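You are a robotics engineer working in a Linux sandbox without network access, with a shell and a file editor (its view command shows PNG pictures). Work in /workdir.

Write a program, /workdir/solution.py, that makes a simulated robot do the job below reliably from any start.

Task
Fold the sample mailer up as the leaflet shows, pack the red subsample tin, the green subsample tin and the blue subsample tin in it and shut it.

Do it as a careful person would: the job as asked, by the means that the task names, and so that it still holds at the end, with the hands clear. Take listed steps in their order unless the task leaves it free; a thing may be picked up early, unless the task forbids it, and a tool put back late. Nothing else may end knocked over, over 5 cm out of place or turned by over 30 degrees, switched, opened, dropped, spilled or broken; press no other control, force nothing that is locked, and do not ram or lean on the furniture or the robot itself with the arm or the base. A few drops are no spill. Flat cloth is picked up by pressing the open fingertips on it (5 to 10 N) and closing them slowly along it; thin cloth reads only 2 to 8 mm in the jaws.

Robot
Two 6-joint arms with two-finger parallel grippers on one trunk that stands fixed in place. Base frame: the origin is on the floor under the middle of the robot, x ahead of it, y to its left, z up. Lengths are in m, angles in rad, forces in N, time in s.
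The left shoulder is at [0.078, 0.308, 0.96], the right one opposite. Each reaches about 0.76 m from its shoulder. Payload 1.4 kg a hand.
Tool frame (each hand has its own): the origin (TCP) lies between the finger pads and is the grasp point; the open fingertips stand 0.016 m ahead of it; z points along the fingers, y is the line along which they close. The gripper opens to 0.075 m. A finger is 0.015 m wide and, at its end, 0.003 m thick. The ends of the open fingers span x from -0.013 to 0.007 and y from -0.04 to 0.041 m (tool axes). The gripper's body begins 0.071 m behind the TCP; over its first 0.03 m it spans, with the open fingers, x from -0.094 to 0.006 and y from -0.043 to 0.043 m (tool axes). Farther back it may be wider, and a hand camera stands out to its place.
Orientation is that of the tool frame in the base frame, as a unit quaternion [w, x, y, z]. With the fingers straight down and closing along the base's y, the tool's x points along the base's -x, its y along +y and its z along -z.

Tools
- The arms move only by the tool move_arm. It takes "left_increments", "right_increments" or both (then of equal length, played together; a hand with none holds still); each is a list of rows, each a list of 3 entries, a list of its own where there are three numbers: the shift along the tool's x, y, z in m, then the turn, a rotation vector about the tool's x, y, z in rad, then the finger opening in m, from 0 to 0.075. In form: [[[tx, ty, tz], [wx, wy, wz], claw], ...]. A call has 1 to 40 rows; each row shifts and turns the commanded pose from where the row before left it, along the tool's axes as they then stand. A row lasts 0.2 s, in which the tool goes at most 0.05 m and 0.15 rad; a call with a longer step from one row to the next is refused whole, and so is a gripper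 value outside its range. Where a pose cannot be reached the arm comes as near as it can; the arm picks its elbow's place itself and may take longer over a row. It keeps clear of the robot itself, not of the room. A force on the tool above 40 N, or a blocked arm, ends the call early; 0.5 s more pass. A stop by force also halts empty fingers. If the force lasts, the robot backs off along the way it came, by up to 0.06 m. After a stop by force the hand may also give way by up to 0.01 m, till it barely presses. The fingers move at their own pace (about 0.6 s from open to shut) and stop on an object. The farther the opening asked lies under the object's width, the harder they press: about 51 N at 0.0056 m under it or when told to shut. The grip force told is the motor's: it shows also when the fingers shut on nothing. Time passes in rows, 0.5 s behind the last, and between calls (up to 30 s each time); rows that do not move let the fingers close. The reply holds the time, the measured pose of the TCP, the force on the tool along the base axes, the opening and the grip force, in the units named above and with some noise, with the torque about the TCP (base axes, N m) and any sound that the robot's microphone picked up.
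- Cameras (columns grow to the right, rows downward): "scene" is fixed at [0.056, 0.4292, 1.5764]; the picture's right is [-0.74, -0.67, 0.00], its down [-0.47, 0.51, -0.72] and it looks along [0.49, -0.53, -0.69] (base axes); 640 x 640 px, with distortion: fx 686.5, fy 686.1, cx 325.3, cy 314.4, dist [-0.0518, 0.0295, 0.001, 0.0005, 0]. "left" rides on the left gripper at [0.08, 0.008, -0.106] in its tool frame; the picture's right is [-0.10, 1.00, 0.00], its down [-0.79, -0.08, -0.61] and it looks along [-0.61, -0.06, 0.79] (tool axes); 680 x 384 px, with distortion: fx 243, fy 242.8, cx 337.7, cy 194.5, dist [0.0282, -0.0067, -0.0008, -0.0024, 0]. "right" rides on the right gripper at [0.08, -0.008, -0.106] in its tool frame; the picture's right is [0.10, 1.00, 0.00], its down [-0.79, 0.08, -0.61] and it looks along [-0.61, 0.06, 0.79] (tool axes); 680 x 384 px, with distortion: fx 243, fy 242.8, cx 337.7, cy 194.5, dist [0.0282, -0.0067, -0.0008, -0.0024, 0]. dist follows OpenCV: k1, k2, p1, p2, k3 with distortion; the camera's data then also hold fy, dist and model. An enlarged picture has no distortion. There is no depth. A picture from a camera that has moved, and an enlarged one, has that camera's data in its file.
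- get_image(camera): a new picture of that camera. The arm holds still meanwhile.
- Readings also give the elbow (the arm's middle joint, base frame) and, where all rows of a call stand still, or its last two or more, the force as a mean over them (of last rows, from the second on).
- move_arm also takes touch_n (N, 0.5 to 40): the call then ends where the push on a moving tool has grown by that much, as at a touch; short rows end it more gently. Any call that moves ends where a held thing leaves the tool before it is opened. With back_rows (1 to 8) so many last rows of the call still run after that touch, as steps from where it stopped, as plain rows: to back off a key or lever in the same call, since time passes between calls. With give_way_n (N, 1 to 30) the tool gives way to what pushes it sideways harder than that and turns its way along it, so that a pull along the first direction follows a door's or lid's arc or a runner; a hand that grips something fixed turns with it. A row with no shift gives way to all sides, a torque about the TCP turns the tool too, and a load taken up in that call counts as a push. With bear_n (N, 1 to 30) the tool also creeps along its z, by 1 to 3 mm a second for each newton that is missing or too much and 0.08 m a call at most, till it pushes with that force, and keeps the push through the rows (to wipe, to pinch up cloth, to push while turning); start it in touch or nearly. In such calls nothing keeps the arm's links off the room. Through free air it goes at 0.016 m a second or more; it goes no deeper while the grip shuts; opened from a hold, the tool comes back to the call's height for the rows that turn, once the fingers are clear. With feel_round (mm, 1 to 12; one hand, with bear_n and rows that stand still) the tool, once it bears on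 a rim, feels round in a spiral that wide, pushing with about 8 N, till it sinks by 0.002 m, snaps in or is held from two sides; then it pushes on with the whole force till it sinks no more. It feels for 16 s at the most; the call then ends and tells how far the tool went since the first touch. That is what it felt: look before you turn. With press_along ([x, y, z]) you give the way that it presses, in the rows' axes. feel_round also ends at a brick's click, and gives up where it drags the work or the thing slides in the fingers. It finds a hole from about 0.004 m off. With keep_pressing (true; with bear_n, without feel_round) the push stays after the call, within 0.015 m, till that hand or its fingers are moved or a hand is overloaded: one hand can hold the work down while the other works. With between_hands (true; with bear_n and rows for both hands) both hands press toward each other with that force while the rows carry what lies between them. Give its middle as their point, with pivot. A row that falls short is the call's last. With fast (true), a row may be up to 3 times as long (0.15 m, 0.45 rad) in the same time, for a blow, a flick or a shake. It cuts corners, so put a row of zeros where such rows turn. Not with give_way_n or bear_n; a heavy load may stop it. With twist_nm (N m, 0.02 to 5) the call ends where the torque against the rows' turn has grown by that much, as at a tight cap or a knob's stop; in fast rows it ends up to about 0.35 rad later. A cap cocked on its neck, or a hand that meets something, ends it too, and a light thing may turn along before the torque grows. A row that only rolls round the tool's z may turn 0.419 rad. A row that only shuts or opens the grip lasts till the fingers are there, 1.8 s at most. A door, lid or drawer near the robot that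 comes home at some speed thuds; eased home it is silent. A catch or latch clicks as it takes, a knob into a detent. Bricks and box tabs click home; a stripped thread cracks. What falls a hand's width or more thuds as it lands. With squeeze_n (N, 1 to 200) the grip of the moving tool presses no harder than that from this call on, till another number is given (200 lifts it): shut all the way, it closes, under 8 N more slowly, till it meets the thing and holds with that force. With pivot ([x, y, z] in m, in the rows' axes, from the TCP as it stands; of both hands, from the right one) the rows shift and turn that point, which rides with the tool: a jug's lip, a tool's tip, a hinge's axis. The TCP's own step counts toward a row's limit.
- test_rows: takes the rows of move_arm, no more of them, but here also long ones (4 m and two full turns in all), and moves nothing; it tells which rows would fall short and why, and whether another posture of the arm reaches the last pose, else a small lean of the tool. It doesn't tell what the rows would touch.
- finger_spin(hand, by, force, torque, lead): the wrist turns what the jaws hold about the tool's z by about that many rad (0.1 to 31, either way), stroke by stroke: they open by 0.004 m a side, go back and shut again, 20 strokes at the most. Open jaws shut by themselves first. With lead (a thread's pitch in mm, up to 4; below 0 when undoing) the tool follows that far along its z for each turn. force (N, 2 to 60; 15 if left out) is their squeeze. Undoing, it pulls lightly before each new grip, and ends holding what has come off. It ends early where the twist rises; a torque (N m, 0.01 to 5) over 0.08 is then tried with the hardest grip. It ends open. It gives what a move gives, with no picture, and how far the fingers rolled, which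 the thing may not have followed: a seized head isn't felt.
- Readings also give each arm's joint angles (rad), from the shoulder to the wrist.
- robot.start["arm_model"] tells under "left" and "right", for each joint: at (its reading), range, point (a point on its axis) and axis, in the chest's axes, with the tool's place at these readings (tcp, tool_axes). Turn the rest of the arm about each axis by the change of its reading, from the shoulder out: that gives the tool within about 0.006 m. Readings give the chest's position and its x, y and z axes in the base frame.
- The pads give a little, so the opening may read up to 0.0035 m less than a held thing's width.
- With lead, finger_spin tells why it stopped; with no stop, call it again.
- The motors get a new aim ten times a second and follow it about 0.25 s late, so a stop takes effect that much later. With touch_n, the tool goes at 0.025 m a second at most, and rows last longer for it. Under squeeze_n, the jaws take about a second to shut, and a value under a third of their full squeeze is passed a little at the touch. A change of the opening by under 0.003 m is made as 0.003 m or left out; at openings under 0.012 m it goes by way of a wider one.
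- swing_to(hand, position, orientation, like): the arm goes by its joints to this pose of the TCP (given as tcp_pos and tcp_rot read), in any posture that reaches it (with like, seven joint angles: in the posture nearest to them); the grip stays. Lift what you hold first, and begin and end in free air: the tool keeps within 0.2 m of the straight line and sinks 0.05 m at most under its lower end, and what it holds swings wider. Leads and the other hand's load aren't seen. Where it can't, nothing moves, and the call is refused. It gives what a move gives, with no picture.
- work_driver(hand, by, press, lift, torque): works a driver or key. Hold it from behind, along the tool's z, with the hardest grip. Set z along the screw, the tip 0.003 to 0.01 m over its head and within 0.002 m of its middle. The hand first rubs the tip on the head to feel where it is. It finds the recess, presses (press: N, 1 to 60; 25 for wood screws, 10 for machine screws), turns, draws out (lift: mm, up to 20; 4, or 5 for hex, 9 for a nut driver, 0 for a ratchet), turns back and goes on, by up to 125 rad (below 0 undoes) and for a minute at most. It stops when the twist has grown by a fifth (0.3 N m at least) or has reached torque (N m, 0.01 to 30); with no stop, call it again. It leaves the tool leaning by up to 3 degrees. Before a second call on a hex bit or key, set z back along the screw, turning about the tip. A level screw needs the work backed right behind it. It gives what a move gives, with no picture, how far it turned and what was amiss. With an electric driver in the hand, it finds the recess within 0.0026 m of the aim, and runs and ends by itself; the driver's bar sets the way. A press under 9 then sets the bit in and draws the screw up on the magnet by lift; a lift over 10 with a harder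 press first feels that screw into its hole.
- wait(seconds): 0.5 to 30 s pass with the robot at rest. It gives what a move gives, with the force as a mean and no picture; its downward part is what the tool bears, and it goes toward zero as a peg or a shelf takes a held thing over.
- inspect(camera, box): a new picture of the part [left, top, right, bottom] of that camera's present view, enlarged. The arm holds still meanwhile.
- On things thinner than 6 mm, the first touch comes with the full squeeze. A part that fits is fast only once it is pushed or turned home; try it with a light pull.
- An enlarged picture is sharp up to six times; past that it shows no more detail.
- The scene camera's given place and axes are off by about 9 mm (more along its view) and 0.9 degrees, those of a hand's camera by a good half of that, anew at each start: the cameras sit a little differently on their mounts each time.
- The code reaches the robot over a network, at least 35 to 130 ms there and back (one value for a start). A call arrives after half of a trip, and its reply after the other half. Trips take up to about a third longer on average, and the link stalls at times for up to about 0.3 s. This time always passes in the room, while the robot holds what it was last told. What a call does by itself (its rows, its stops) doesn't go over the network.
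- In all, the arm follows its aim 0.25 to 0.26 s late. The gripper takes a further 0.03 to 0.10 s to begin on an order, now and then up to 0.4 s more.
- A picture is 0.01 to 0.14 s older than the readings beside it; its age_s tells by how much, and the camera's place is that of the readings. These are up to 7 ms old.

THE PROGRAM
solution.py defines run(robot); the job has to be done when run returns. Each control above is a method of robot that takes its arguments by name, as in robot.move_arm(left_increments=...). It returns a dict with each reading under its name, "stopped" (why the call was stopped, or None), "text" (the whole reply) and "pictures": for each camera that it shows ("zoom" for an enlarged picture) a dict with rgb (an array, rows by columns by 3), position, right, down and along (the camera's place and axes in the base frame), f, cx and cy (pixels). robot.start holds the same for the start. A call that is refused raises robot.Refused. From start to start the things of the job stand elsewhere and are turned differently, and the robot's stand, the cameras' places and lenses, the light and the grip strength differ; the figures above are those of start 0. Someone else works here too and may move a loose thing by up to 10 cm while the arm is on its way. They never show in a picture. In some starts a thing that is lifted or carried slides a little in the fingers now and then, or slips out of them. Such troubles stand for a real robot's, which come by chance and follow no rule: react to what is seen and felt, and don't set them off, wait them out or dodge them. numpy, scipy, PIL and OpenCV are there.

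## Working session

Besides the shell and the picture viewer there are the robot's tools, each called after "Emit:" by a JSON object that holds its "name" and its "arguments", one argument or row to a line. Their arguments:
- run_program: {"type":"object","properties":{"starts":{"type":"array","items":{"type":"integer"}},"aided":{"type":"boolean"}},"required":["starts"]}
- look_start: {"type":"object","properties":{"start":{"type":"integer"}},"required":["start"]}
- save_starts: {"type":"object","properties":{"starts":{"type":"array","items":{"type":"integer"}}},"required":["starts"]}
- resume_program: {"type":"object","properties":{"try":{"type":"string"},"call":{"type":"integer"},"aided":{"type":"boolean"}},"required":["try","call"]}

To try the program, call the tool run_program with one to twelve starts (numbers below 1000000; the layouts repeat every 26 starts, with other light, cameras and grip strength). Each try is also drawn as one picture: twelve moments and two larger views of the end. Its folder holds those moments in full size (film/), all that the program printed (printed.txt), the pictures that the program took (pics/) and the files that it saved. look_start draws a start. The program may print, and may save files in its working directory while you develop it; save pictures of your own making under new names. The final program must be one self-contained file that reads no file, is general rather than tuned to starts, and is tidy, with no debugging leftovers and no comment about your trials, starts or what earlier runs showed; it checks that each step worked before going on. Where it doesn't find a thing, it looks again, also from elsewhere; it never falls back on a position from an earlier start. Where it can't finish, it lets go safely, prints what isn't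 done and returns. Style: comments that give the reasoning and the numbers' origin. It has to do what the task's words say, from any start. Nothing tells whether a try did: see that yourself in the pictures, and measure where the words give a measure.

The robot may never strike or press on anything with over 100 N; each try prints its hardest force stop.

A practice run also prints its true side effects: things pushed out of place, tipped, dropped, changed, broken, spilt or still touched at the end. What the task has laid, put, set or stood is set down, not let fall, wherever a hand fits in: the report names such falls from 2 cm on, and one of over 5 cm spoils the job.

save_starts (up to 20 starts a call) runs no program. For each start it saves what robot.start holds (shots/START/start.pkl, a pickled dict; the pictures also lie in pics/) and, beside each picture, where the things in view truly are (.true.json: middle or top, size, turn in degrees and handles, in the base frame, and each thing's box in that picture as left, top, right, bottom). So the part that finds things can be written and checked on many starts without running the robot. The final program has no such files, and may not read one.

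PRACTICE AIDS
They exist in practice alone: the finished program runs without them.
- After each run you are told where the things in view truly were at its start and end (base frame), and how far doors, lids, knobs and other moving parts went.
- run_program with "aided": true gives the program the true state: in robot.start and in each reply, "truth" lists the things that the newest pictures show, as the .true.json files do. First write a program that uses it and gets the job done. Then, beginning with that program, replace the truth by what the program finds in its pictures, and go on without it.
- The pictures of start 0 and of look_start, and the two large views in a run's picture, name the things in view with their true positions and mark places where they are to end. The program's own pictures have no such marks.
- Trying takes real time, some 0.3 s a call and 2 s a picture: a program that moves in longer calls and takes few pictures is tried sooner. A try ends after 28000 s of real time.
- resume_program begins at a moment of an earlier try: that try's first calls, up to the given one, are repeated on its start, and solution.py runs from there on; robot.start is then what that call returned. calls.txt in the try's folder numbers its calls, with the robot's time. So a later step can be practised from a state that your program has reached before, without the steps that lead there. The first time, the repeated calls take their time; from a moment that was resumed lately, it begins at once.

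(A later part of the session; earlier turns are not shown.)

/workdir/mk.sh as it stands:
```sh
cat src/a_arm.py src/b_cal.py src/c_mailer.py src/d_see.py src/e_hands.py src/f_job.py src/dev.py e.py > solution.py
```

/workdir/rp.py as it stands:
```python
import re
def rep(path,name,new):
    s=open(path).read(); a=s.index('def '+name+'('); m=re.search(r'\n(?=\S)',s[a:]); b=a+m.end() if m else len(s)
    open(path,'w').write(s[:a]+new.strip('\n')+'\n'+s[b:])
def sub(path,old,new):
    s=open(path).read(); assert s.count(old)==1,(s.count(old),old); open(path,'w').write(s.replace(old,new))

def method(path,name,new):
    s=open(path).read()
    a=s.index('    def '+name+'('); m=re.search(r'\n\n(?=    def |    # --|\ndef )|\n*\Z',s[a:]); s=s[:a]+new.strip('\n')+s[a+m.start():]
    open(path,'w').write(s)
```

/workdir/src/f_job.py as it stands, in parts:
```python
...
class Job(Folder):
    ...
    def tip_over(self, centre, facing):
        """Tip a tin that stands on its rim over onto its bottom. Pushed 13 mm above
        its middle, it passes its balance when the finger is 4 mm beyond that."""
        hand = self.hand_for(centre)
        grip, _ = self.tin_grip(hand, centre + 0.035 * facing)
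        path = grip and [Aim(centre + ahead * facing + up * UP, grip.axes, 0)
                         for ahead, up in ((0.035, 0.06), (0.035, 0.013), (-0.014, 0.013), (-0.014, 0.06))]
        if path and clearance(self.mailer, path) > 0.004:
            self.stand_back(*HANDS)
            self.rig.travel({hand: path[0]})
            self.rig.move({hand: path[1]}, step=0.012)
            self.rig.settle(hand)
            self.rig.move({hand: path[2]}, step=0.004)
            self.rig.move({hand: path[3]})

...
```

```bash
cd /workdir && cat src/e_hands.py
```

```text
# ---------------------------------------------------------------- folding
#
# Card springs back. Measured on this mailer, a crease that was bent to 38, 75, 108, 136 and 160
# degrees comes to rest at 13, 32, 54, 69 and 84, and some 9 degrees further if it was held there for
# five seconds. So every fold is overbent. A long crease takes up to 0.25 N m while the whole mailer
# slides under 0.2 N, so one hand always holds it down. The hands' leans and spins in the tables
# below lie midway in the corridors where they clear the card, the table and each other.

def jaw_line(axes, way):
    """The direction from the middle of the jaws to the finger that lies more to this way."""
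    return axes[:, 1] * np.sign(axes[:, 1] @ way)


def fork(mailer, axes, depth, push, u, opening):
    """The aim that has the near one of two open fingers depth mm under the front wall's edge."""
    tip = mailer.on("front", u, -109.3, -1.4) + depth / 1000 * axes[:, 2]
    lowest = TABLE - 0.001 + 0.006 * abs(axes[2, 0]) + 0.0025 * abs(axes[2, 1])     # grazing the table
    tip -= axes[:, 2] * max(0, lowest - tip[2]) / -axes[2, 2]
    return Aim(tip + jaw_line(axes, mailer.axes[:, 1]) * opening / 2, axes, opening, push)


def astride(mailer, side, point, lean_u, lean_v, opening, finger, push=(0, 0, 0)):
    """The aim that has the outer (1) or inner (-1) finger at a point of a side flap."""
    axes = mailer.hand(0, side * lean_u, lean_v)
    return Aim(point - finger * jaw_line(axes, side * mailer.axes[:, 0]) * opening / 2, axes, opening, push)


# The middles of the flat blank's outer panels (mm).
PRESS_SPOTS = [(0, -80), (0, 232)] + mirrored([(113, -78), (182, 0), (113, 78), (104, 165)])


class Folder:
    """The two hands' moves on the mailer. Each starts and ends where the hands can see it."""

    def __init__(self, robot):
        self.robot, self.rig = robot, Rig(robot)
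        self.arms = self.rig.arms
        self.home = Mailer([0.40, -0.03, TABLE], -90)   # where the mailer is to stand
        self.mailer = None                              # how it was last seen
        self.edge = None                                # x of the table's front edge
        self.holder = None                              # the hand that holds it down
        self.latched = set()
        self.grey = {}                                  # how each hand's camera renders the table

    # -- looking and holding

    def station(self, hand):
        """Where a hand waits: out of the way, with the whole mailer beside the fingers in its picture."""
        side, square = self.arms[hand].side, Mailer(self.home.centre, -90)
        return Aim(square.at(side * 255, -70, 185), square.hand(-side * 10, side * 10, -5), 0.02)

    def stand_back(self, *hands):
        goals = {hand: self.station(hand) for hand in hands
                 if np.linalg.norm(self.arms[hand].aim.tip - self.station(hand).tip) > 0.002}
        if goals:
            self.rig.travel(goals, hold=1)

    def see(self, hand, points=None):
        """Take a hand camera's picture. Given points, it is enlarged to frame them."""
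        arm, start = self.arms[hand], self.robot.start
        if points is None:
            picture = self.robot.get_image(camera=hand)["pictures"][hand]
        else:       # the first picture tells how the camera sits on the hand, and so where the points will show
            box = Sight(arm, start["pictures"][hand], arm.pose_in(start)).view.box_round(points)
            picture = self.robot.inspect(camera=hand, box=box)["pictures"]["zoom"]
        hulls = [hull for each in self.arms.values() for hull in hand_hulls(each, each is arm)]
        return Sight(arm, picture, arm.read_pose, hulls)

    def evidence(self, sight):
        return Evidence(sight.view, sight.free, self.grey[sight.arm.hand])

    def look(self, expected=(), stay=()):
        """Measure the mailer anew. The angles just worked on are sought widely about the expected ones."""
        self.stand_back(*(hand for hand in HANDS if hand != self.holder and hand not in stay))
        fit = self.measure(self.mailer.folded(dict(expected)), dict(expected))
        self.mailer = fit.mailer(fit.x)
        return self.mailer

    def measure(self, guess, expected):
        """Fit the mailer to both cameras' pictures. A right fit has over 75 percent of its edges on
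        edges in the pictures, a wrong one mostly under 62; then the mailer is sought up to 0.15 m around."""
        fixed = [f"{hand} {part}" for hand in self.latched
                 for part in ("outer", "top", "inner", "front ear", "back ear")]
        around = [(0, 0, 0), (0, 0, 25), (0, 0, -25)] + [(80 * cos(way), 80 * sin(way), 0) for way in range(0, 360, 60)]
        for starts in (around[:1], around):
            starts, fits = [Mailer(guess.at(u, v, 0), guess.yaw + yaw, guess.angles) for u, v, yaw in starts], []
            corners = np.array([start.corners() for start in starts])
            evidence = [self.evidence(self.see(hand, corners)) for hand in HANDS]
            for start in starts:
                fits.append(Fit(evidence, start, expected if len(starts) == 1 else PANELS, fixed).run())
                if fits[-1].agreement() > 0.72:
                    return fits[-1]
        best = max(fits, key=lambda fit: fit.top)
        if best.agreement() < 0.6:
            raise Trouble("the mailer is not seen")
        return best

    def press_down(self, u, v, lean_u, lean_v, opening, force):
        """Pin the flat card to the table with the left fingertips."""
        mailer, axes = self.mailer, self.mailer.hand(-90, lean_u, lean_v)
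        touch = Aim(mailer.at(u, v, 2.8 + 6 * abs(axes[2, 0]) + 2.5 * abs(axes[2, 1])), axes, opening)
        if not self.holder:
            self.rig.travel({"left": touch.shifted(0.06 * UP)})
        elif np.linalg.norm(self.arms["left"].aim.tip - touch.tip) > 0.008:
            self.lift_holder(touch.shifted(0.035 * UP), step=0.01)
        else:
            return
        self.rig.move({"left": touch.shifted(0.007 * UP)}, step=0.008)
        self.rig.settle("left")
        self.rig.move({"left": [touch, touch.but(push=-force * UP)]}, step=0.005)
        self.holder = "left"

    def lift_holder(self, *path, step=0.02):
        hand, self.holder = self.holder, None
        eased = self.arms[hand].aim.but(push=(0, 0, 0))
        self.rig.move({hand: [eased, eased.shifted(0.007 * UP), *path]}, step=step)

    def hold_wall(self, hand, upright=88):
        """Pinch the front wall, stand it up, draw the mailer home and press the wall on the table."""
        if self.holder == hand:
            return self.mailer
        self.let_go()
        side, mailer = self.arms[hand].side, self.mailer

        def pinch(angle, opening=0.0, force=0, height=39, place=mailer):
            axes = rot(place.axes[:, 0], 90 - angle) @ place.hand(side * 90, side * 38)
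            tip = place.folded({"front": angle}).on("front", side * 56, -51.5 - height)
            return Aim(tip, axes, opening, -force * UP)

        # Leaning by over 28 degrees, the hand would come close to the robot's shelf.
        angle = max(mailer.angles["front"], 62)
        astride_it = pinch(angle, 0.044).but(tip=pinch(mailer.angles["front"], height=48).tip)
        self.rig.travel({hand: astride_it.drawn_back(0.05)})
        self.rig.move({hand: astride_it.drawn_back(0.02)}, step=0.015)
        self.rig.settle(hand)
        self.rig.move({hand: astride_it.drawn_back(-0.012)}, step=0.008)
        self.rig.settle(hand)
        self.rig.move({hand: [pinch(angle, 0.02), pinch(angle)]}, hold=4, squeeze_n=200)
        self.holder = hand
        if np.linalg.norm(mailer.centre - self.home.centre) > 0.008 or abs(mailer.yaw - self.home.yaw) > 3:
            self.rig.move({hand: pinch(angle, place=self.home)}, step=0.01, swing=0.04)
            self.mailer = mailer.placed(self.home)
        self.rig.move({hand: [pinch(to, force=force, place=self.mailer) for to, force in
                              ((angle, 4), ((angle + upright) / 2, 8), (upright, 10), (upright, 18))]}, swing=0.06)
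        return self.look({"front": upright})

    def let_go(self):
        """Take the holding hand, if any, off the front wall."""
        if not self.holder:
            return
        hand, self.holder = self.holder, None
        eased = self.arms[hand].aim.but(push=(0, 0, 0))
        opened = eased.but(opening=0.028)
        self.rig.move({hand: eased})
        self.rig.move({hand: opened}, hold=1)
        self.rig.move({hand: [opened.shifted(0.05 * UP),
                              opened.shifted(self.mailer.axes @ [0.12 * self.arms[hand].side, -0.03, 0.07])]})
        if self.latched:
            self.look()
        else:       # the wall springs outward and pushes the mailer back off the outer finger
            self.mailer = Mailer(self.mailer.at(0, 18, 0), self.mailer.yaw, self.mailer.angles)
            self.look({"front": 60})

    def back_off(self):
        """After a mishap, take all load off, open the fingers and draw both hands out the way they point.

        The holding hand goes last: a curled wall springs against both fingers of the other and would rise with them.
        """
        holder, self.holder = self.holder, None
        # Leaning apart comes first: the robot refuses any other move of two hands that are very close.
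        loose = {hand: Aim(arm.tip, rot("x", 5 * arm.side) @ arm.axes, min(max(arm.width + 0.012, 0.025), 0.075))
                 for hand, arm in self.arms.items() if np.linalg.norm(arm.tip - self.station(hand).tip) > 0.02}
        moves = [(hand, aim.drawn_back(distance)) for distance in (0, 0.025, 0.06) for hand, aim in loose.items()]
        if holder in loose:
            holding = loose[holder].but(opening=self.arms[holder].aim.opening, push=-6 * UP)
            moves = [(holder, holding), *sorted(moves, key=lambda move: move[0] == holder)]
        for hand, aim in moves:
            with suppress(Trouble, self.robot.Refused):
                self.rig.move({hand: aim}, hold=1, squeeze_n=200)

    # -- the flat blank

    def slide(self, goal):
        """Press both hands on the blank and take it as far toward a pose as one stroke can.

        Fingertips grip card little better than the table does. The blank follows them by some
        85 percent, and turns only if they are far apart and each on a small panel.
        """
        mailer = self.mailer

        def way(hand, spot, share):
            arm, aims = self.arms[hand], []
            for part in np.linspace(0, share, 6):
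                tip = mailer.toward(goal, part).at(*spot, 3.5)
                lean = np.interp(np.linalg.norm((tip - arm.foot)[:2]), (0.42, 0.62), (0, 34))
                aims.append(Aim(tip, rot("x", arm.side * 10) @ arm.leaning_back(tip, lean), 0))
            return aims

        def can_go(hand, aims):
            lifted = [aim.shifted(0.04 * UP) for aim in (aims[0], aims[-1])]
            return (min(aim.tip[0] for aim in aims) > max(self.edge + 0.03, 0.29)
                    and self.arms[hand].reaches([lifted[0], *aims[::5], lifted[1]], 0.1))

        def gap(pair):
            return min(left.tip[1] - right.tip[1] for left, right in zip(*pair))

        for share in (1, 0.7, 0.5, 0.35, 0.2):
            ways = [[aims for aims in (way(hand, spot, share) for spot in PRESS_SPOTS) if can_go(hand, aims)]
                    for hand in HANDS]
            pair = max(itertools.product(*ways), key=gap, default=None)
            if pair and gap(pair) > 0.19:
                break
        else:
            raise Trouble("the blank lies out of reach")
        ways = dict(zip(HANDS, pair))
        self.rig.travel({hand: aims[0].shifted(0.04 * UP) for hand, aims in ways.items()})
        self.rig.move({hand: [aims[0].shifted(0.008 * UP), aims[0], aims[0].but(push=-8 * UP)]
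                       for hand, aims in ways.items()}, step=0.008)
        self.rig.move({hand: [aim.but(push=-8 * UP + 3 * unit(drag + 1e-9)) for aim, drag in
                              zip(aims, np.gradient([aim.tip for aim in aims], axis=0))]
                       for hand, aims in ways.items()}, step=0.012)
        self.rig.move({hand: [aims[-1], aims[-1].shifted(0.04 * UP)] for hand, aims in ways.items()})
        self.mailer = mailer.toward(goal, 0.85 * share)
        self.look()

    def pry(self, hand, heel, way, spin, span, top, late_force):
        """Stand a flat flap's edge off the table, so that a finger fits under it.

        One finger pins the card beside the crease, the other bears on the flap's cut
        edge, and the hand tips back over the first.
        """
        mailer = self.mailer
        way, upright = mailer.axes @ [*way, 0.0], mailer.hand(spin)
        toe, wide = np.sign(upright[:, 1] @ way), span + 8

        def aim(lean, force=0, z=2.8, span=span, opening=wide):
            axes = rot(np.cross(way, UP), lean) @ upright
            tip = mailer.at(*heel, z + 2.5 * max(0, sin(lean))) + toe * span / 2000 * axes[:, 1]
            return Aim(tip, axes, opening / 1000, -force * UP)

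        level = -2.3    # the outer finger stands on the table, a card's thickness lower
        self.rig.travel({hand: aim(level, z=50, span=wide)})
        self.rig.move({hand: aim(level, z=12, span=wide)})
        self.rig.settle(hand)
        self.rig.move({hand: [aim(level, span=wide), aim(level, 14, span=wide)]}, step=0.005)
        self.rig.move({hand: aim(level, 14, opening=0)}, hold=5, squeeze_n=12)
        self.rig.move({hand: [aim(20, 16, span=span - 4, opening=0),
                              aim(top, late_force, span=span - 4, opening=0)]}, swing=0.05)
        self.rig.move({hand: aim(top, late_force, span=span - 4)}, hold=3, squeeze_n=200)
        self.rig.move({hand: [aim(top, z=3, span=wide), aim(top / 2, z=30, span=wide), aim(0, z=60, span=wide)]})

    def pry_side(self, hand):
        side = self.arms[hand].side
        self.pry(hand, (side * 157, -24), (side, 0), 0, 58, 38, 11)
        self.look({f"{hand} inner": 12})

    def pry_front(self):
        self.pry("right", (35, -42), (0, -1), 90, 67, 22, 18)
        self.look({"front": 7})

    def low_front(self):
        """The front wall's angle for a finger that is to get under it. Small ones look up to 6 degrees too large."""
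        return max(self.mailer.angles["front"] - 6, 5)

    def slip_under(self, under):
        """Slide the right hand's near finger along the table to an aim under the front wall.

        Pushed tip first, a finger that bears on the table jams there, so then it goes a little higher.
        """
        arm, back = self.arms["right"], self.mailer.axes[:, 1]
        before = under.shifted(-0.013 * back)
        self.rig.travel({"right": before.shifted(0.06 * UP)})
        self.rig.move({"right": before.shifted(0.006 * UP)})
        self.rig.settle("right")
        for up in (0, 0.0015, 0.003):
            self.rig.move({"right": before.shifted(up * UP)}, step=0.004)
            if arm.force[2] < 5:    # in free air it reads up to 4 N
< truncated lines 280-521 >
...lean, -29, opening, 1, stand(90).push - down)
                       for z, lean, opening, down in ((38, 26, 0.056, 0), (34, 8, 0.038, 3 * UP))]
            self.rig.move({hand: over_it}, step=0.008)
        if self.look({outer: 89, top: 82, inner: 59}, stay=HANDS).angles[outer] > 75 and self.rig.clicks == clicks:
            self.latch(hand)
        upright = astride(self.mailer, side, self.mailer.at(side * 103.6, -15, 47), 0, -24, 0.0275, 1)
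        # Rolled inward, this wrist is close to the other hand, so it leans back out as the fingers open.
        opened = self.arms[hand].aim.toward(upright, 0.25).but(opening=0.026, push=(0, 0, 0))
        aside = upright.shifted(mailer.axes @ [side * 0.08, -0.02, 0.06])
        self.rig.move({hand: opened}, hold=2, squeeze_n=200)
        self.rig.move({hand: [upright, upright.shifted(0.035 * UP), aside]}, step=0.02)
        # A loose wall springs back to 50 degrees. One that was upright before has clicked already.
        shut = {outer: 89.5, top: 88, inner: 91.5, f"{hand} front ear": 90, f"{hand} back ear": 90}
        if self.rig.clicks == clicks and mailer.angles[outer] < 85:
            self.look({outer: 70, top: 45, inner: 45})
        elif self.look(shut).angles[outer] > 80:
            self.latched.add(hand)
            self.mailer = self.mailer.folded(shut)

    def latch(self, hand):
        """Clamp the doubled side wall (85.1 to 94.6 mm from the middle, 61 high) and roll it inward till it clicks."""
        mailer, side, clicks = self.mailer, self.arms[hand].side, self.rig.clicks

        def deep(z, opening):
            return astride(mailer, side, mailer.at(side * 94.6, -15, z), 0, -24, opening, 1)

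        def rolled(lean, bite):
            depth = (bite + 9.5 * sin(lean)) / cos(lean)
            width = 9.5 * cos(lean) + depth * sin(lean)
            point = mailer.at(side * 85.1, -15, 61 - depth)
            return astride(mailer, side, point, -lean, -24, width / 1000, -1, -8 * UP).but(opening=0)

        # The fingers have to bite 12 mm deep, and the wedge of the wall lifts them by up to 6 as they close.
        for bite in (18, 22, 16):
            self.rig.move({hand: [deep(36, 0.028), deep(35, 0.016), deep(35, 0.0095).but(opening=0)]},
                          step=0.002, swing=0.05, hold=3, squeeze_n=200)
            if self.mailer.flat("base", self.arms[hand].tip)[2] > 50:       # a finger stands on the wall's top
                return
            self.rig.move({hand: deep(35, 0.0095).but(opening=0.013)}, hold=1)
            self.rig.move({hand: deep(61 - bite, 0.0095).but(opening=0.013)}, step=0.005)
            self.rig.settle(hand)
            self.rig.move({hand: deep(61 - bite, 0.0095).but(opening=0)}, hold=6, squeeze_n=30)
            for lean in (14, 19, 24):
                self.rig.move({hand: rolled(lean, bite)}, swing=0.04)
                if self.rig.clicks > clicks:
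                    return

    def press_rim(self, hand):
        """Press a side wall's narrow top flat: rolling leaves its inner edge up to 15 degrees high."""
        self.let_go()
        mailer, side = self.mailer, self.arms[hand].side

        def press(gap, force=0):
            return Aim(mailer.at(side * 87, -8, 61 + gap), mailer.hand(side * 90, -side * 5, -10), 0, -force * UP)

        beside = press(45).shifted(0.07 * side * mailer.axes[:, 0])
        self.rig.travel({hand: beside})
        self.rig.move({hand: [press(25), press(6)]}, step=0.015)
        self.rig.settle(hand)
        self.rig.move({hand: [press(0), press(0, 14)]}, step=0.005)
        self.rig.wait(6)
        self.rig.move({hand: [press(0), press(25), beside]})
        self.look()

    # -- the lid

    def bend_lid_back(self, hand):
        """Bend the lid backward, out of the wrists' way."""
        mailer, side = self.hold_wall(OTHER[hand]), self.arms[hand].side

        def push(angle, force=3, gap=0):
            bent = mailer.folded({"lid": -angle})
            axes = mailer.hand(side * 90, side * 32, np.interp(angle, (0, 55), (-38, -20)))
            return Aim(bent.on("lid", side * 52, 184.4, 3.9 + gap), axes, 0, -force * bent.normal("lid"))

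        first = -mailer.angles["lid"]
        before = push(min(first, 0), 0, 40).shifted(0.04 * side * mailer.axes[:, 0])
        self.rig.travel({hand: before})
        self.rig.move({hand: push(first, 0, 8)})
        self.rig.crank(hand, push, first, 56, lead=18, most=2)
        self.rig.move({hand: [push(35, 0), push(10, 0), before]})
        self.look({"lid": -18})

    def crack_wing(self, hand):
        """Pinch a wing and turn it about its crease; it comes to rest at 50 degrees."""
        mailer, side, name = self.hold_wall(OTHER[hand], 90), self.arms[hand].side, f"{hand} wing"

        def pinch(angle, lid, opening=0.0, depth=12):
            bent = mailer.folded({name: angle, "lid": lid})
            z, x = (bent.frame(name)[0] @ way
                    for way in ([-side * cos(20), -sin(20), 0], [side * sin(20), -cos(20), 0]))
            return Aim(bent.on(name, side * (81.7 + depth), 167.4), np.c_[x, np.cross(z, x), z], opening)

        first, lid = max(mailer.angles[name], 6), max(mailer.angles["lid"], -14)
        # The hand cannot lean as far back as the lid does, but its tips go along the wing as it stands.
        way_in = [pinch(first, lid, 0.056).but(tip=mailer.on(name, side * (81.7 + depth), 167.4)) for depth in (72, 12)]
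        self.rig.travel({hand: way_in[0].shifted(0.02 * UP)})
        self.rig.move({hand: way_in})
        self.rig.move({hand: pinch(first, lid, 0.012)}, step=0.006)
        self.rig.jaws(hand, 0, 4, squeeze_n=200)
        self.rig.move({hand: [pinch(angle, np.interp(angle, (first, 50), (lid, -4)))
                              for angle in np.linspace(first, 98, 7)[1:]]}, swing=0.08)
        self.rig.wait(4)
        self.rig.move({hand: [pinch(80, -4), pinch(62, -4)]})
        self.rig.jaws(hand, 0.04, 2)
        self.rig.move({hand: pinch(62, -4, 0.04).drawn_back(0.06)})
        self.rig.travel({hand: pinch(15, -10, 0.056, 75)})
        self.look({name: 52, "lid": mailer.angles["lid"]})

    def fold_wing(self, hand):
        """Push a wing on round, then clamp it against the lid, so that it rests just inside square."""
        mailer, side, name = self.hold_wall(OTHER[hand], 90), self.arms[hand].side, f"{hand} wing"
        first, lid = mailer.angles[name], mailer.angles["lid"]
        axes = rot(mailer.axes[:, 0], -8) @ rot(UP, -side * 12) @ mailer.hand(side * 90, side * 68)
        back = jaw_line(axes, mailer.axes[:, 1])

        def push(angle, effort=1, gap=0):
            give = np.interp(angle, (first, first + 15, max(90, first + 20), 120), (0, 4, 0, -4))
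            bent = mailer.folded({name: angle, "lid": lid + effort * give})
            point = bent.on(name, side * np.interp(angle, (60, 120), (113.7, 117.7)), 165.4,
                            -1.4 - gap - np.interp(angle, (0, 90), (5, 0)))
            force = effort * np.interp(angle, (first, first + 25), (0.5, 2))
            return Aim(point + 0.028 * back, axes, 0.056, force * bent.normal(name))

        def clamp(depth, opening):
            corner = mailer.on("lid", side * 83, 167.4, -2)
            return Aim(corner + (axes[:, 2] * depth - back * opening / 2) / 1000, axes, opening / 1000)

        near = push(first, 0, 8)
        self.rig.travel({hand: near.drawn_back(0.045).shifted(0.02 * UP)})
        self.rig.move({hand: [near.drawn_back(0.045), near]})
        for start, end in ((first, 95), (95, 128)):
            self.rig.crank(hand, push, start, end, lead=22, most=2.5)
        self.rig.move({hand: [clamp(36, 44), clamp(45, 36), clamp(48, 29)]}, step=0.005, hold=1)
        self.rig.wait(6)
        self.rig.move({hand: [clamp(45, 44), clamp(25, 58), clamp(-10, 62), clamp(-50, 62)]}, step=0.012)
        self.look({name: 96, "lid": lid})

    def crack_tuck(self, hand):
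        """Pinch the tuck flap and turn it about its crease; it comes to rest at 50 degrees."""
        mailer, side = self.hold_wall(OTHER[hand], 90), self.arms[hand].side
        first, lid = mailer.angles["tuck"], mailer.angles["lid"]

        def pinch(angle, lid, opening=0.0, askew=0):
            axes = rot(mailer.axes[:, 0], angle + lid + askew) @ mailer.hand(side * 90, side * 50)
            return Aim(mailer.folded({"tuck": angle, "lid": lid}).on("tuck", side * 45, 231.2), axes, opening)

        askew = max(0, 6 - first - lid)     # the hand cannot lean as far back as the lid does
        round_it = pinch(first, lid, 0.056, askew)
        self.rig.travel({hand: round_it.drawn_back(0.065).shifted(0.03 * side * mailer.axes[:, 0])})
        self.rig.move({hand: [round_it.drawn_back(0.065), round_it]})
        self.rig.move({hand: pinch(first + askew, lid, 0.012)})
        self.rig.jaws(hand, 0, 4, squeeze_n=200)
        self.rig.move({hand: [pinch(angle, min(lid, 76 - angle))
                              for angle in np.linspace(first + askew, 96, 7)[1:]]}, swing=0.08)
        self.rig.wait(4)
        self.rig.move({hand: [pinch(76, lid), pinch(54, lid)]})
        self.rig.jaws(hand, 0.04, 2)
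        self.rig.move({hand: pinch(54, lid, 0.04).drawn_back(0.07)})
        self.look({"tuck": 50, "lid": lid})

    def crease_lid(self):
        """Swing the lid nearly shut with a fingertip on the tuck flap; it comes to rest at 36 degrees."""
        self.let_go()
        mailer = self.mailer
        first, tuck = mailer.angles["lid"], mailer.angles["tuck"]

        def push(lid, effort=1, gap=0.0):
            # This close to its crease, the flap bends by only 12 degrees.
            bent = mailer.folded({"lid": lid, "tuck": tuck + effort * np.interp(lid - first, (0, 60), (0, 12))})
            axes = mailer.hand(15, 15, -22)
            force = effort * np.interp(lid - first, (0, 30, 80), (0.2, 1.2, 1.9))
            return touching(bent, "tuck", 10, 228, axes, force, (0, force * np.interp(lid, (0, 80), (-0.3, 0.4)))
                            ).shifted(-gap * bent.normal("tuck"))

        near = push(first, 0, 0.01)
        self.rig.travel({"right": near.shifted(0.04 * UP + 0.13 * mailer.axes[:, 0])})
        self.rig.move({"right": [near.shifted(0.035 * UP), near]})
        self.rig.settle("right")
        self.rig.crank("right", push, first, 63, lead=12, most=1.5)
        self.rig.wait(6)
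        self.rig.move({"right": [push(52, 0.5), push(40, 0), push(28, 0), push(28, 0).shifted(0.03 * UP)]}, step=0.012)
        self.look({"lid": 36, "tuck": tuck})

    def tuck_in(self):
        """Bend the tuck flap with one finger till its edge is behind the front wall; the other finger
        then takes the lid down. Fingertips slide freely on the card, so nothing here rests on friction."""
        mailer = self.mailer
        back, rest, first = mailer.axes[:, 1], mailer.angles["lid"], mailer.angles["tuck"]

        def fence(u, gap, force=0.0, z=30):
            # The light box would slide, turn or tip, so the flat side of the left fingers lies across its back.
            axes = rot(UP, np.interp(u, (60, 120), (0, 15))) @ mailer.hand(0, -61)
            return Aim(mailer.at(-u, 58.9 + gap, z), axes, 0, -force * back)

        def on_flap(lid, tuck, reach, opening, on_tuck=0.0, on_lid=0.0, gap=0):
            bent, axes = mailer.folded({"lid": lid, "tuck": tuck}), mailer.hand(90, 20, 20 - max(lid, 45))
            tip = bent.on("tuck", -32, 209.2 + reach, -1.4 - gap) + jaw_line(axes, back) * opening / 2
            return Aim(tip, axes, opening, on_tuck * bent.normal("tuck") + on_lid * bent.normal("lid"))

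        def on_lid(lid, lean, opening, force):
            bent, axes = mailer.folded({"lid": lid}), mailer.hand(90, 20, -lean)
            tip = bent.on("lid", -32, 187, -1.4) - jaw_line(axes, back) * opening / 2
            return Aim(tip, axes, opening, force * bent.normal("lid"))

        way_in = [fence(150, 12, z=70), fence(110, 12, z=50), fence(60, 10, z=38), fence(6, 10)]
        above = on_flap(rest, first, 34, 0.04, gap=30)
        self.rig.travel({"left": way_in[0], "right": above.drawn_back(0.02)})
        self.rig.move({"left": way_in[1:], "right": [above, above, on_flap(rest, first, 34, 0.04, gap=12)]})
        for hand in HANDS:
            self.rig.settle(hand)
        self.rig.move({"left": [fence(6, 0), fence(6, 0, 0.6)]}, step=0.003)
        # The lid gives by up to 14 degrees; at 48 the flap's edge still passes 25 mm over the front wall.
        # From 105 degrees on the flap fits behind that wall, and its crease takes 0.125 N m.
        high = max(rest + 2, 48)
        path = [on_flap(lid, tuck, *rest_of_row) for lid, tuck, *rest_of_row in (
            (rest, first, 34, 0.04), ((rest + high) / 2, 68, 33, 0.04, 1.4), (high, 80, 31, 0.04, 2.6),
            (high, 92, 30, 0.04, 3.4), (high, 104, 30, 0.036, 3.8), (high, 112, 30, 0.032, 4, 0.8),
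            (high, 117, 31, 0.032, 4, 1.3)) if tuck >= first]
        path += [on_flap(lid, 117, 31, 0.032, 4, 0.65 + 0.05 * (lid - rest))
                 for lid in (54, 60, 65, 70) if lid > high + 2]
        lag, (left, right) = np.zeros(3), self.arms.values()
        for aim in path:
            # Where the left fingers have got to tells how far the box has slid.
            slid = back * np.clip((left.tip - left.aim.tip) @ back, -0.012, 0.012)
            self.rig.move({"right": aim.shifted(slid + lag), "left": fence(6, 0, max(0.6, aim.push @ back - 0.5))},
                          step=0.005)
            lag = np.clip(lag + 0.7 * (aim.tip + slid - right.tip), -0.01, 0.01)
        # Let go of any sooner, the lid would pull the flap out again.
        down = [on_lid(*row).shifted(slid) for row in
                ((72, 38, 0.036, 2), (76, 24, 0.044, 2.5), (82, 12, 0.052, 3.5), (91, 10, 0.052, 6))]
        self.rig.move({"right": down, "left": [fence(6, 0, 1), fence(6, 2), fence(6, 8), fence(6, 10)]},
                      step=0.005, hold=3)
        eased = down[-1].but(push=(0, 0, 0))
        self.rig.move({"left": way_in[-2::-1], "right": [eased.shifted(up * UP) for up in (0, 0.02, 0.06)]})
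        self.look({"lid": 84, "tuck": 94})

    def press_lid(self):
        """Press the lid home and hold it there, so that its crease springs back less."""
        mailer = self.mailer

        def press(lid, force=0.0, gap=0.0):
            bent = mailer.folded({"lid": lid})
            return touching(bent, "lid", 4, 189, mailer.hand(90, 20, -10)).but(push=-force * UP).shifted(gap * UP)

        first = mailer.angles["lid"]
        self.rig.travel({"right": press(first, gap=0.05)})
        self.rig.move({"right": press(first, gap=0.006)})
        self.rig.settle("right")
        self.rig.move({"right": [press(first, 1), press(max(first, 80), 3), press(90, 5), press(92, 8)]}, step=0.005)
        self.rig.wait(12)
        self.rig.move({"right": [press(90), press(90, gap=0.01), press(90, gap=0.06)]}, step=0.01)
        self.look({"lid": 90, "tuck": 90})
```

```bash
cd /workdir && python3 - <<'E'
from rp import sub
sub('src/f_job.py','''        """Tip a tin that stands on its rim over onto its bottom. Pushed 13 mm above
        its middle, it passes its balance when the finger is 4 mm beyond that."""''','''        """Tip a tin that stands on its rim over onto its bottom.

        Pushed level it only slides, so the finger rises by 30 degrees, as the point that it touches does in tipping.
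        """''')
sub('src/f_job.py','''for ahead, up in ((0.035, 0.06), (0.035, 0.013), (-0.014, 0.013), (-0.014, 0.06))]''','''for ahead, up in ((0.03, 0.06), (0.03, -0.001), (-0.018, 0.027), (-0.018, 0.06))]''')
E
sh mk.sh; sed -n 60,230p src/f_job.py
```

```text
        # The arms work best on a mailer 0.42 m out, but its base has to lie on the table.
        self.home = Mailer([max(0.42, self.edge + 0.058), -0.03, TABLE], -96 if self.edge < 0.36 else -92)
        self.flat_home = self.room_for_blank()

    def room_for_blank(self):
        """Where the blank is to lie while it is flat: at home, or else nearer and aside, so that
        its tuck flap keeps 12 mm off the leaflet, under whose foot it would catch."""
        def workable(pose):
            # Past -0.06 the base would overhang. Around 0 a finger that closes
            # on the front wall would catch the table's edge instead.
            margin = pose.at(35, -109.3, 0)[0] - self.edge
            return -0.06 < margin < -0.008 or margin > 0.022

        def room(pose):
            return sum(all(self.table.bare(pose.at(u, v, 0), radius) for u, v in ((-62, 250), (0, 250), (62, 250)))
                       for radius in (0.01, 0.014, 0.018, 0.022))

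        poses = [Mailer(self.home.centre - [nearer, 0, 0], self.home.yaw)
                 for nearer in (0, -0.01, 0.01, 0.02, 0.03, 0.04)]
        poses += [Mailer(self.home.centre - [nearer, aside, 0], -91)
                  for aside in (0.06, -0.06) for nearer in (0.04, 0.047)]
        return max(filter(workable, poses), key=room)

    def calibrate(self, count):
        """Calibrate both arms from pictures of the flat blank, so many for each hand."""
        blank, batch = self.mailer, dict(centre=self.mailer.centre, yaw=self.mailer.yaw, sights=[])

        def take(hand):
            sight = self.see(hand)
            rough = find_flat([self.evidence(sight)], blank, 0.1, 15) or blank
            seen = measure_against_blank(sight, self.grey[hand], blank, rough)
            batch["sights"] += [sight] * (seen is not None)
            return seen

        def from_stations():
            # A picture is older than its readings, so the hands come to rest first.
            self.rig.travel({hand: self.station(hand) for hand in HANDS}, hold=4)
            return [take(hand) for hand in HANDS]

        before = from_stations()
        for hand, arm in self.arms.items():
            taken = [sight.q for past in self.batches for sight in past["sights"] if sight.arm is arm]
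            self.rig.travel({OTHER[hand]: Aim([0.32, 0.36 * arm.side, 0.92], DOWN, 0.0)})
            for aim in calibration_aims(arm, blank.at(*MIDDLE), count, taken, self.random):
                self.rig.travel({hand: aim}, hold=4)
                take(hand)
        moved = [np.linalg.norm(a - b) for a, b in zip(before, from_stations()) if a is not None and b is not None]
        if min(moved, default=1) > 0.005 or any(sum(sight.arm is arm for sight in batch["sights"]) < count
                                                for arm in self.arms.values()):
            raise Trouble("the blank did not lie still to be measured")
        self.batches.append(batch)
        calibrate(self.arms, self.batches)
        for batch in self.batches:      # a sound picture misses by 2 of its spreads at most
            batch["sights"] = [sight for sight in batch["sights"] if sight.miss < 5]
        calibrate(self.arms, self.batches)
        self.mailer = Mailer(batch["centre"], batch["yaw"])
        self.learn_colours(batch["sights"])

    def learn_colours(self, sights):
        self.grey = {hand: table_tint([sight.view for sight in sights if sight.arm.hand == hand]) for hand in HANDS}

    def tune(self):
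        self.calibrate(6)
        self.tuned = True
        self.find_tins()

    def tin_at(self, colour, hand, guess):
        """Where an enlarged picture shows a tin near the guess, and how surely. A whole ring scores 0.8
        and more. A part of one, which a loop of cord may be too, counts as much where the tin was expected."""
        point, plain = tin_near(self.evidence(self.see(hand, round_tin(guess))), colour, guess)
        return plain + 0.18 * (colour in self.tins and np.linalg.norm(point - self.tins[colour]) < 0.03), point

    def find_tins(self, colours=COLOURS):
        """Try every patch of a tin's colour, those seen from nearest first."""
        best = {colour: (0, None) for colour in colours}
        for _ in self.viewpoints():
            seen = {hand: self.evidence(self.see(hand)) for hand in HANDS}
            for colour in colours:
                guesses = [(hand, guess) for hand in HANDS for guess in tin_guesses(seen[hand], colour)[:3]]
                for hand, guess in sorted(guesses, key=lambda pair: np.linalg.norm(seen[pair[0]].view.place - pair[1])):
                    if best[colour][0] < 0.8:
                        found = self.tin_at(colour, hand, guess + CARD * UP * self.in_box(guess))
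                        best[colour] = max(best[colour], found, key=lambda each: each[0])
            if min(sure for sure, _ in best.values()) >= 0.8:
                break
        for colour, (sure, point) in best.items():
            if sure < 0.62:
                raise Trouble(f"the {colour} tin is not seen")
            self.tins[colour] = point

    def find_mailer(self):
        for _ in self.viewpoints():
            with suppress(Trouble):
                return self.look(stay=HANDS)
        raise Trouble("the mailer is not seen")

    def look_round(self):
        self.look()
        self.find_tins()

    # -- setting out

    def way_home(self):
        """The poses through which the blank is slid. A long turn is made near the table's edge, off the leaflet."""
        if abs(wrap(self.flat_home.yaw - self.mailer.yaw)) < 25:
            return [self.flat_home]
        middle = np.r_[self.edge + 0.15, self.flat_home.at(*MIDDLE)[1:]]
        ends = [Mailer(middle - rot("z", yaw) @ MIDDLE / 1000, yaw) for yaw in (self.mailer.yaw, self.flat_home.yaw)]
        return ends[int(np.linalg.norm(self.mailer.at(*MIDDLE) - middle) < 0.03):] + [self.flat_home]

    def at_home(self, leeway=1):
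        u, v, _ = self.flat_home.flat("base", self.mailer.centre)
        return max(abs(u) / 15, abs(v) / 7, abs(wrap(self.mailer.yaw - self.flat_home.yaw)) / 2.5) < leeway

    def slide_home(self):
        for _ in range(4):
            if not self.at_home():
                self.slide(self.way_home()[0])

    def in_the_way(self, point):
        poses = [self.mailer] + self.way_home()
        swept = np.concatenate([a.toward(b, share).corners() for a, b in zip(poses, poses[1:])
                                for share in np.linspace(0, 1, 12)])
        hull = cv2.convexHull((swept[:, :2] * 1000).astype(np.float32))
        return in_work_room(self.home, point) or cv2.pointPolygonTest(hull, tuple(point[:2] * 1000), True) > -36

    # -- tins

    def hand_for(self, point):
        return "left" if point[1] > self.home.centre[1] else "right"

    def tin_grip(self, hand, point, least=6):
        """The aim that grips a tin, leaning toward the shoulder no more than the reach asks for, and that lean."""
        arm = self.arms[hand]
        for lean in range(least, 47, 4):    # at more than 46 degrees the camera would meet the table
            axes = arm.leaning_back(point, lean)
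            grip = Aim(np.r_[point[:2], TABLE + 0.01] + 0.003 * axes[:, 2], axes, 0.072)
            if arm.reaches([grip.shifted(0.04 * UP), grip], elbow=0.8):
                return grip, lean
        return None, 90

    def drag_tin(self, colour, hand, touch, way, way_in, way_out):
        """Press the shut fingertips on a tin's lid and slide it along."""
        self.stand_back(OTHER[hand])
        self.rig.travel({hand: way_in[0]})
        self.rig.move({hand: [*way_in[1:], touch.shifted(0.006 * UP)]})
        self.rig.settle(hand)
        self.rig.move({hand: [touch, touch.but(push=-5 * UP)]}, step=0.005)
        self.rig.follow(hand, [touch.shifted(way).but(push=-5 * UP + 1.5 * unit(way))],
                        most=3, within=0.003, step=0.008)
        self.rig.move({hand: [touch.shifted(way), touch.shifted(way + 0.01 * UP), *way_out]})
        self.tins[colour] = self.tins[colour] + way
        self.look_round()

    def draw_in(self, colour, hand):
        """Fetch a tin that stands too far to be gripped. With its camera aside the hand can lean further."""
        arm, point = self.arms[hand], self.tins[colour]
        inward = (arm.foot - point) * [1, 1, 0]
        way = inward * (1 - 0.635 / np.linalg.norm(inward))
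        stretches = ((46, 0), (52, 0), (58, 0), (58, 0.006), (64, 0.006), (64, 0.012), (70, 0.014))
        for elbow, (lean, short) in [(0.75, each) for each in stretches] + [(0, stretches[-1])]:
            touch = Aim(point + short * unit(inward) + (TIN_TOP + 0.002) * UP,
                        arm.leaning_back(point, lean) @ rot("z", -arm.side * 90), 0)
            above = touch.shifted(0.025 * UP + 0.02 * unit(inward))
            if arm.reaches([above, touch], 0.045, elbow):
                clear = touch.shifted(0.05 * UP + way)
                return self.drag_tin(colour, hand, touch, way, [clear, above], [clear])
        raise Trouble(f"the {colour} tin stands out of reach")

    def draw_clear(self, colour, hand):
        """Fetch a tin that stands too close to the box to be gripped, by the way that leaves the hand most room."""
```

Emit:
{"name": "resume_program", "arguments": {
  "try": "156_start200",
  "call": 801,
  "aided": true
}}

```text
start 200: the program ran to its end; ended at 1394 s after 66 calls; force stops 0; side effects: none; picture: runs/159_start200/film.png
truly, at the start (base frame, m): sample mailer middle [0.488, -0.065, 0.741], turned 98.0 degrees; subsample tin middle [0.449, 0.197, 0.749], turned -142.0 degrees; sample mailer inside top [0.484, -0.066, 0.743], turned 98.0 degrees; subsample tin middle [0.431, 0.301, 0.749], turned -116.0 degrees; subsample tin middle [0.348, -0.286, 0.749], turned 64.0 degrees; sample mailer lid middle [0.33, -0.086, 0.741], turned to -0.0 degrees (shut 90.0, open 0.0); sample mailer tuck flap middle [0.255, -0.096, 0.741], turned to -0.0 degrees (shut 90.0, open 0.0); sample mailer left lid wing middle [0.343, -0.189, 0.741], turned to 0.0 degrees (shut 90.0, open 0.0); sample mailer back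 wall middle [0.408, -0.076, 0.741], turned to -0.0 degrees (shut 90.0, open 0.0); sample mailer left back ear middle [0.424, -0.187, 0.741], turned to 0.0 degrees (shut 90.0, open 0.0); sample mailer right lid wing middle [0.316, 0.016, 0.741], turned to 0.0 degrees (shut 90.0, open 0.0); sample mailer right back ear middle [0.394, 0.036, 0.741], turned to 0.0 degrees (shut 90.0, open 0.0); sample mailer left outer wall middle [0.504, -0.186, 0.741], turned to -0.0 degrees (shut 90.0, open 0.0); sample mailer left wall top middle [0.508, -0.219, 0.741], turned to -0.0 degrees (shut 90.0, open 0.0); sample mailer right inner wall middle [0.463, 0.12, 0.741], turned to 0.0 degrees (shut 90.0, open 0.0); sample mailer right wall top middle [0.467, 0.088, 0.741], turned to -0.0 degrees (shut 90.0, open 0.0)
truly, at the end (base frame, m): sample mailer middle [0.426, -0.025, 0.741], turned -96.0 degrees; subsample tin middle [0.426, -0.025, 0.752], turned 139.0 degrees; sample mailer inside top [0.43, -0.026, 0.743], turned -96.0 degrees; subsample tin middle [0.432, 0.024, 0.752], turned 136.0 degrees; subsample tin middle [0.417, -0.073, 0.752], turned 144.0 degrees; sample mailer right lid wing middle [0.488, -0.135, 0.846], turned to -5.8 degrees (shut 90.0, open 0.0); sample mailer right wall top middle [0.417, -0.115, 0.799], turned to 94.8 degrees (shut 90.0, open 0.0); sample mailer left wall top middle [0.436, 0.064, 0.799], turned to 94.9 degrees (shut 90.0, open 0.0); sample mailer left lid wing middle [0.507, 0.07, 0.846], turned to 0.2 degrees (shut 90.0, open 0.0); sample mailer left front ear middle [0.406, 0.067, 0.769], turned to 89.4 degrees (shut 90.0, open 0.0); sample mailer right outer wall middle [0.417, -0.118, 0.771], turned to 89.5 degrees (shut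 90.0, open 0.0); sample mailer right front ear middle [0.388, -0.112, 0.769], turned to 89.4 degrees (shut 90.0, open 0.0); sample mailer left outer wall middle [0.436, 0.068, 0.771], turned to 89.5 degrees (shut 90.0, open 0.0); sample mailer left inner wall middle [0.435, 0.061, 0.771], turned to 84.4 degrees (shut 90.0, open 0.0); sample mailer right inner wall middle [0.417, -0.111, 0.771], turned to 84.4 degrees (shut 90.0, open 0.0); sample mailer right back ear middle [0.446, -0.118, 0.769], turned to 89.4 degrees (shut 90.0, open 0.0)
truly, parts that move: sample mailer lid turns from 90 (shut) to 0 (open) degrees: -0 at the start, -20.5 to -0 on the way, -20.5 at the end; sample mailer tuck flap turns from 90 (shut) to 0 (open) degrees: -0 at the start, -0 to -0 on the way, -0 at the end; sample mailer left lid wing turns from 90 (shut) to 0 (open) degrees: 0 at the start, 0 to 0.2 on the way, 0.2 at the end; sample mailer back wall turns from 90 (shut) to 0 (open) degrees: -0 at the start, -0 to 89.4 on the way, 89.4 at the end; sample mailer left back ear turns from 90 (shut) to 0 (open) degrees: 0 at the start, 0 to 89.4 on the way, 89.4 at the end; sample mailer right lid wing turns from 90 (shut) to 0 (open) degrees: 0 at the start, -5.8 to 0 on the way, -5.8 at the end; sample mailer right back ear turns from 90 (shut) to 0 (open) degrees: 0 at the start, 0 to 89.4 on the way, 89.4 at the end; sample mailer left outer wall turns from 90 (shut) to 0 (open) degrees: -0 at the start, -0 to 89.5 on the way, 89.5 at the end
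Could not pack the blue tin yet: .
```

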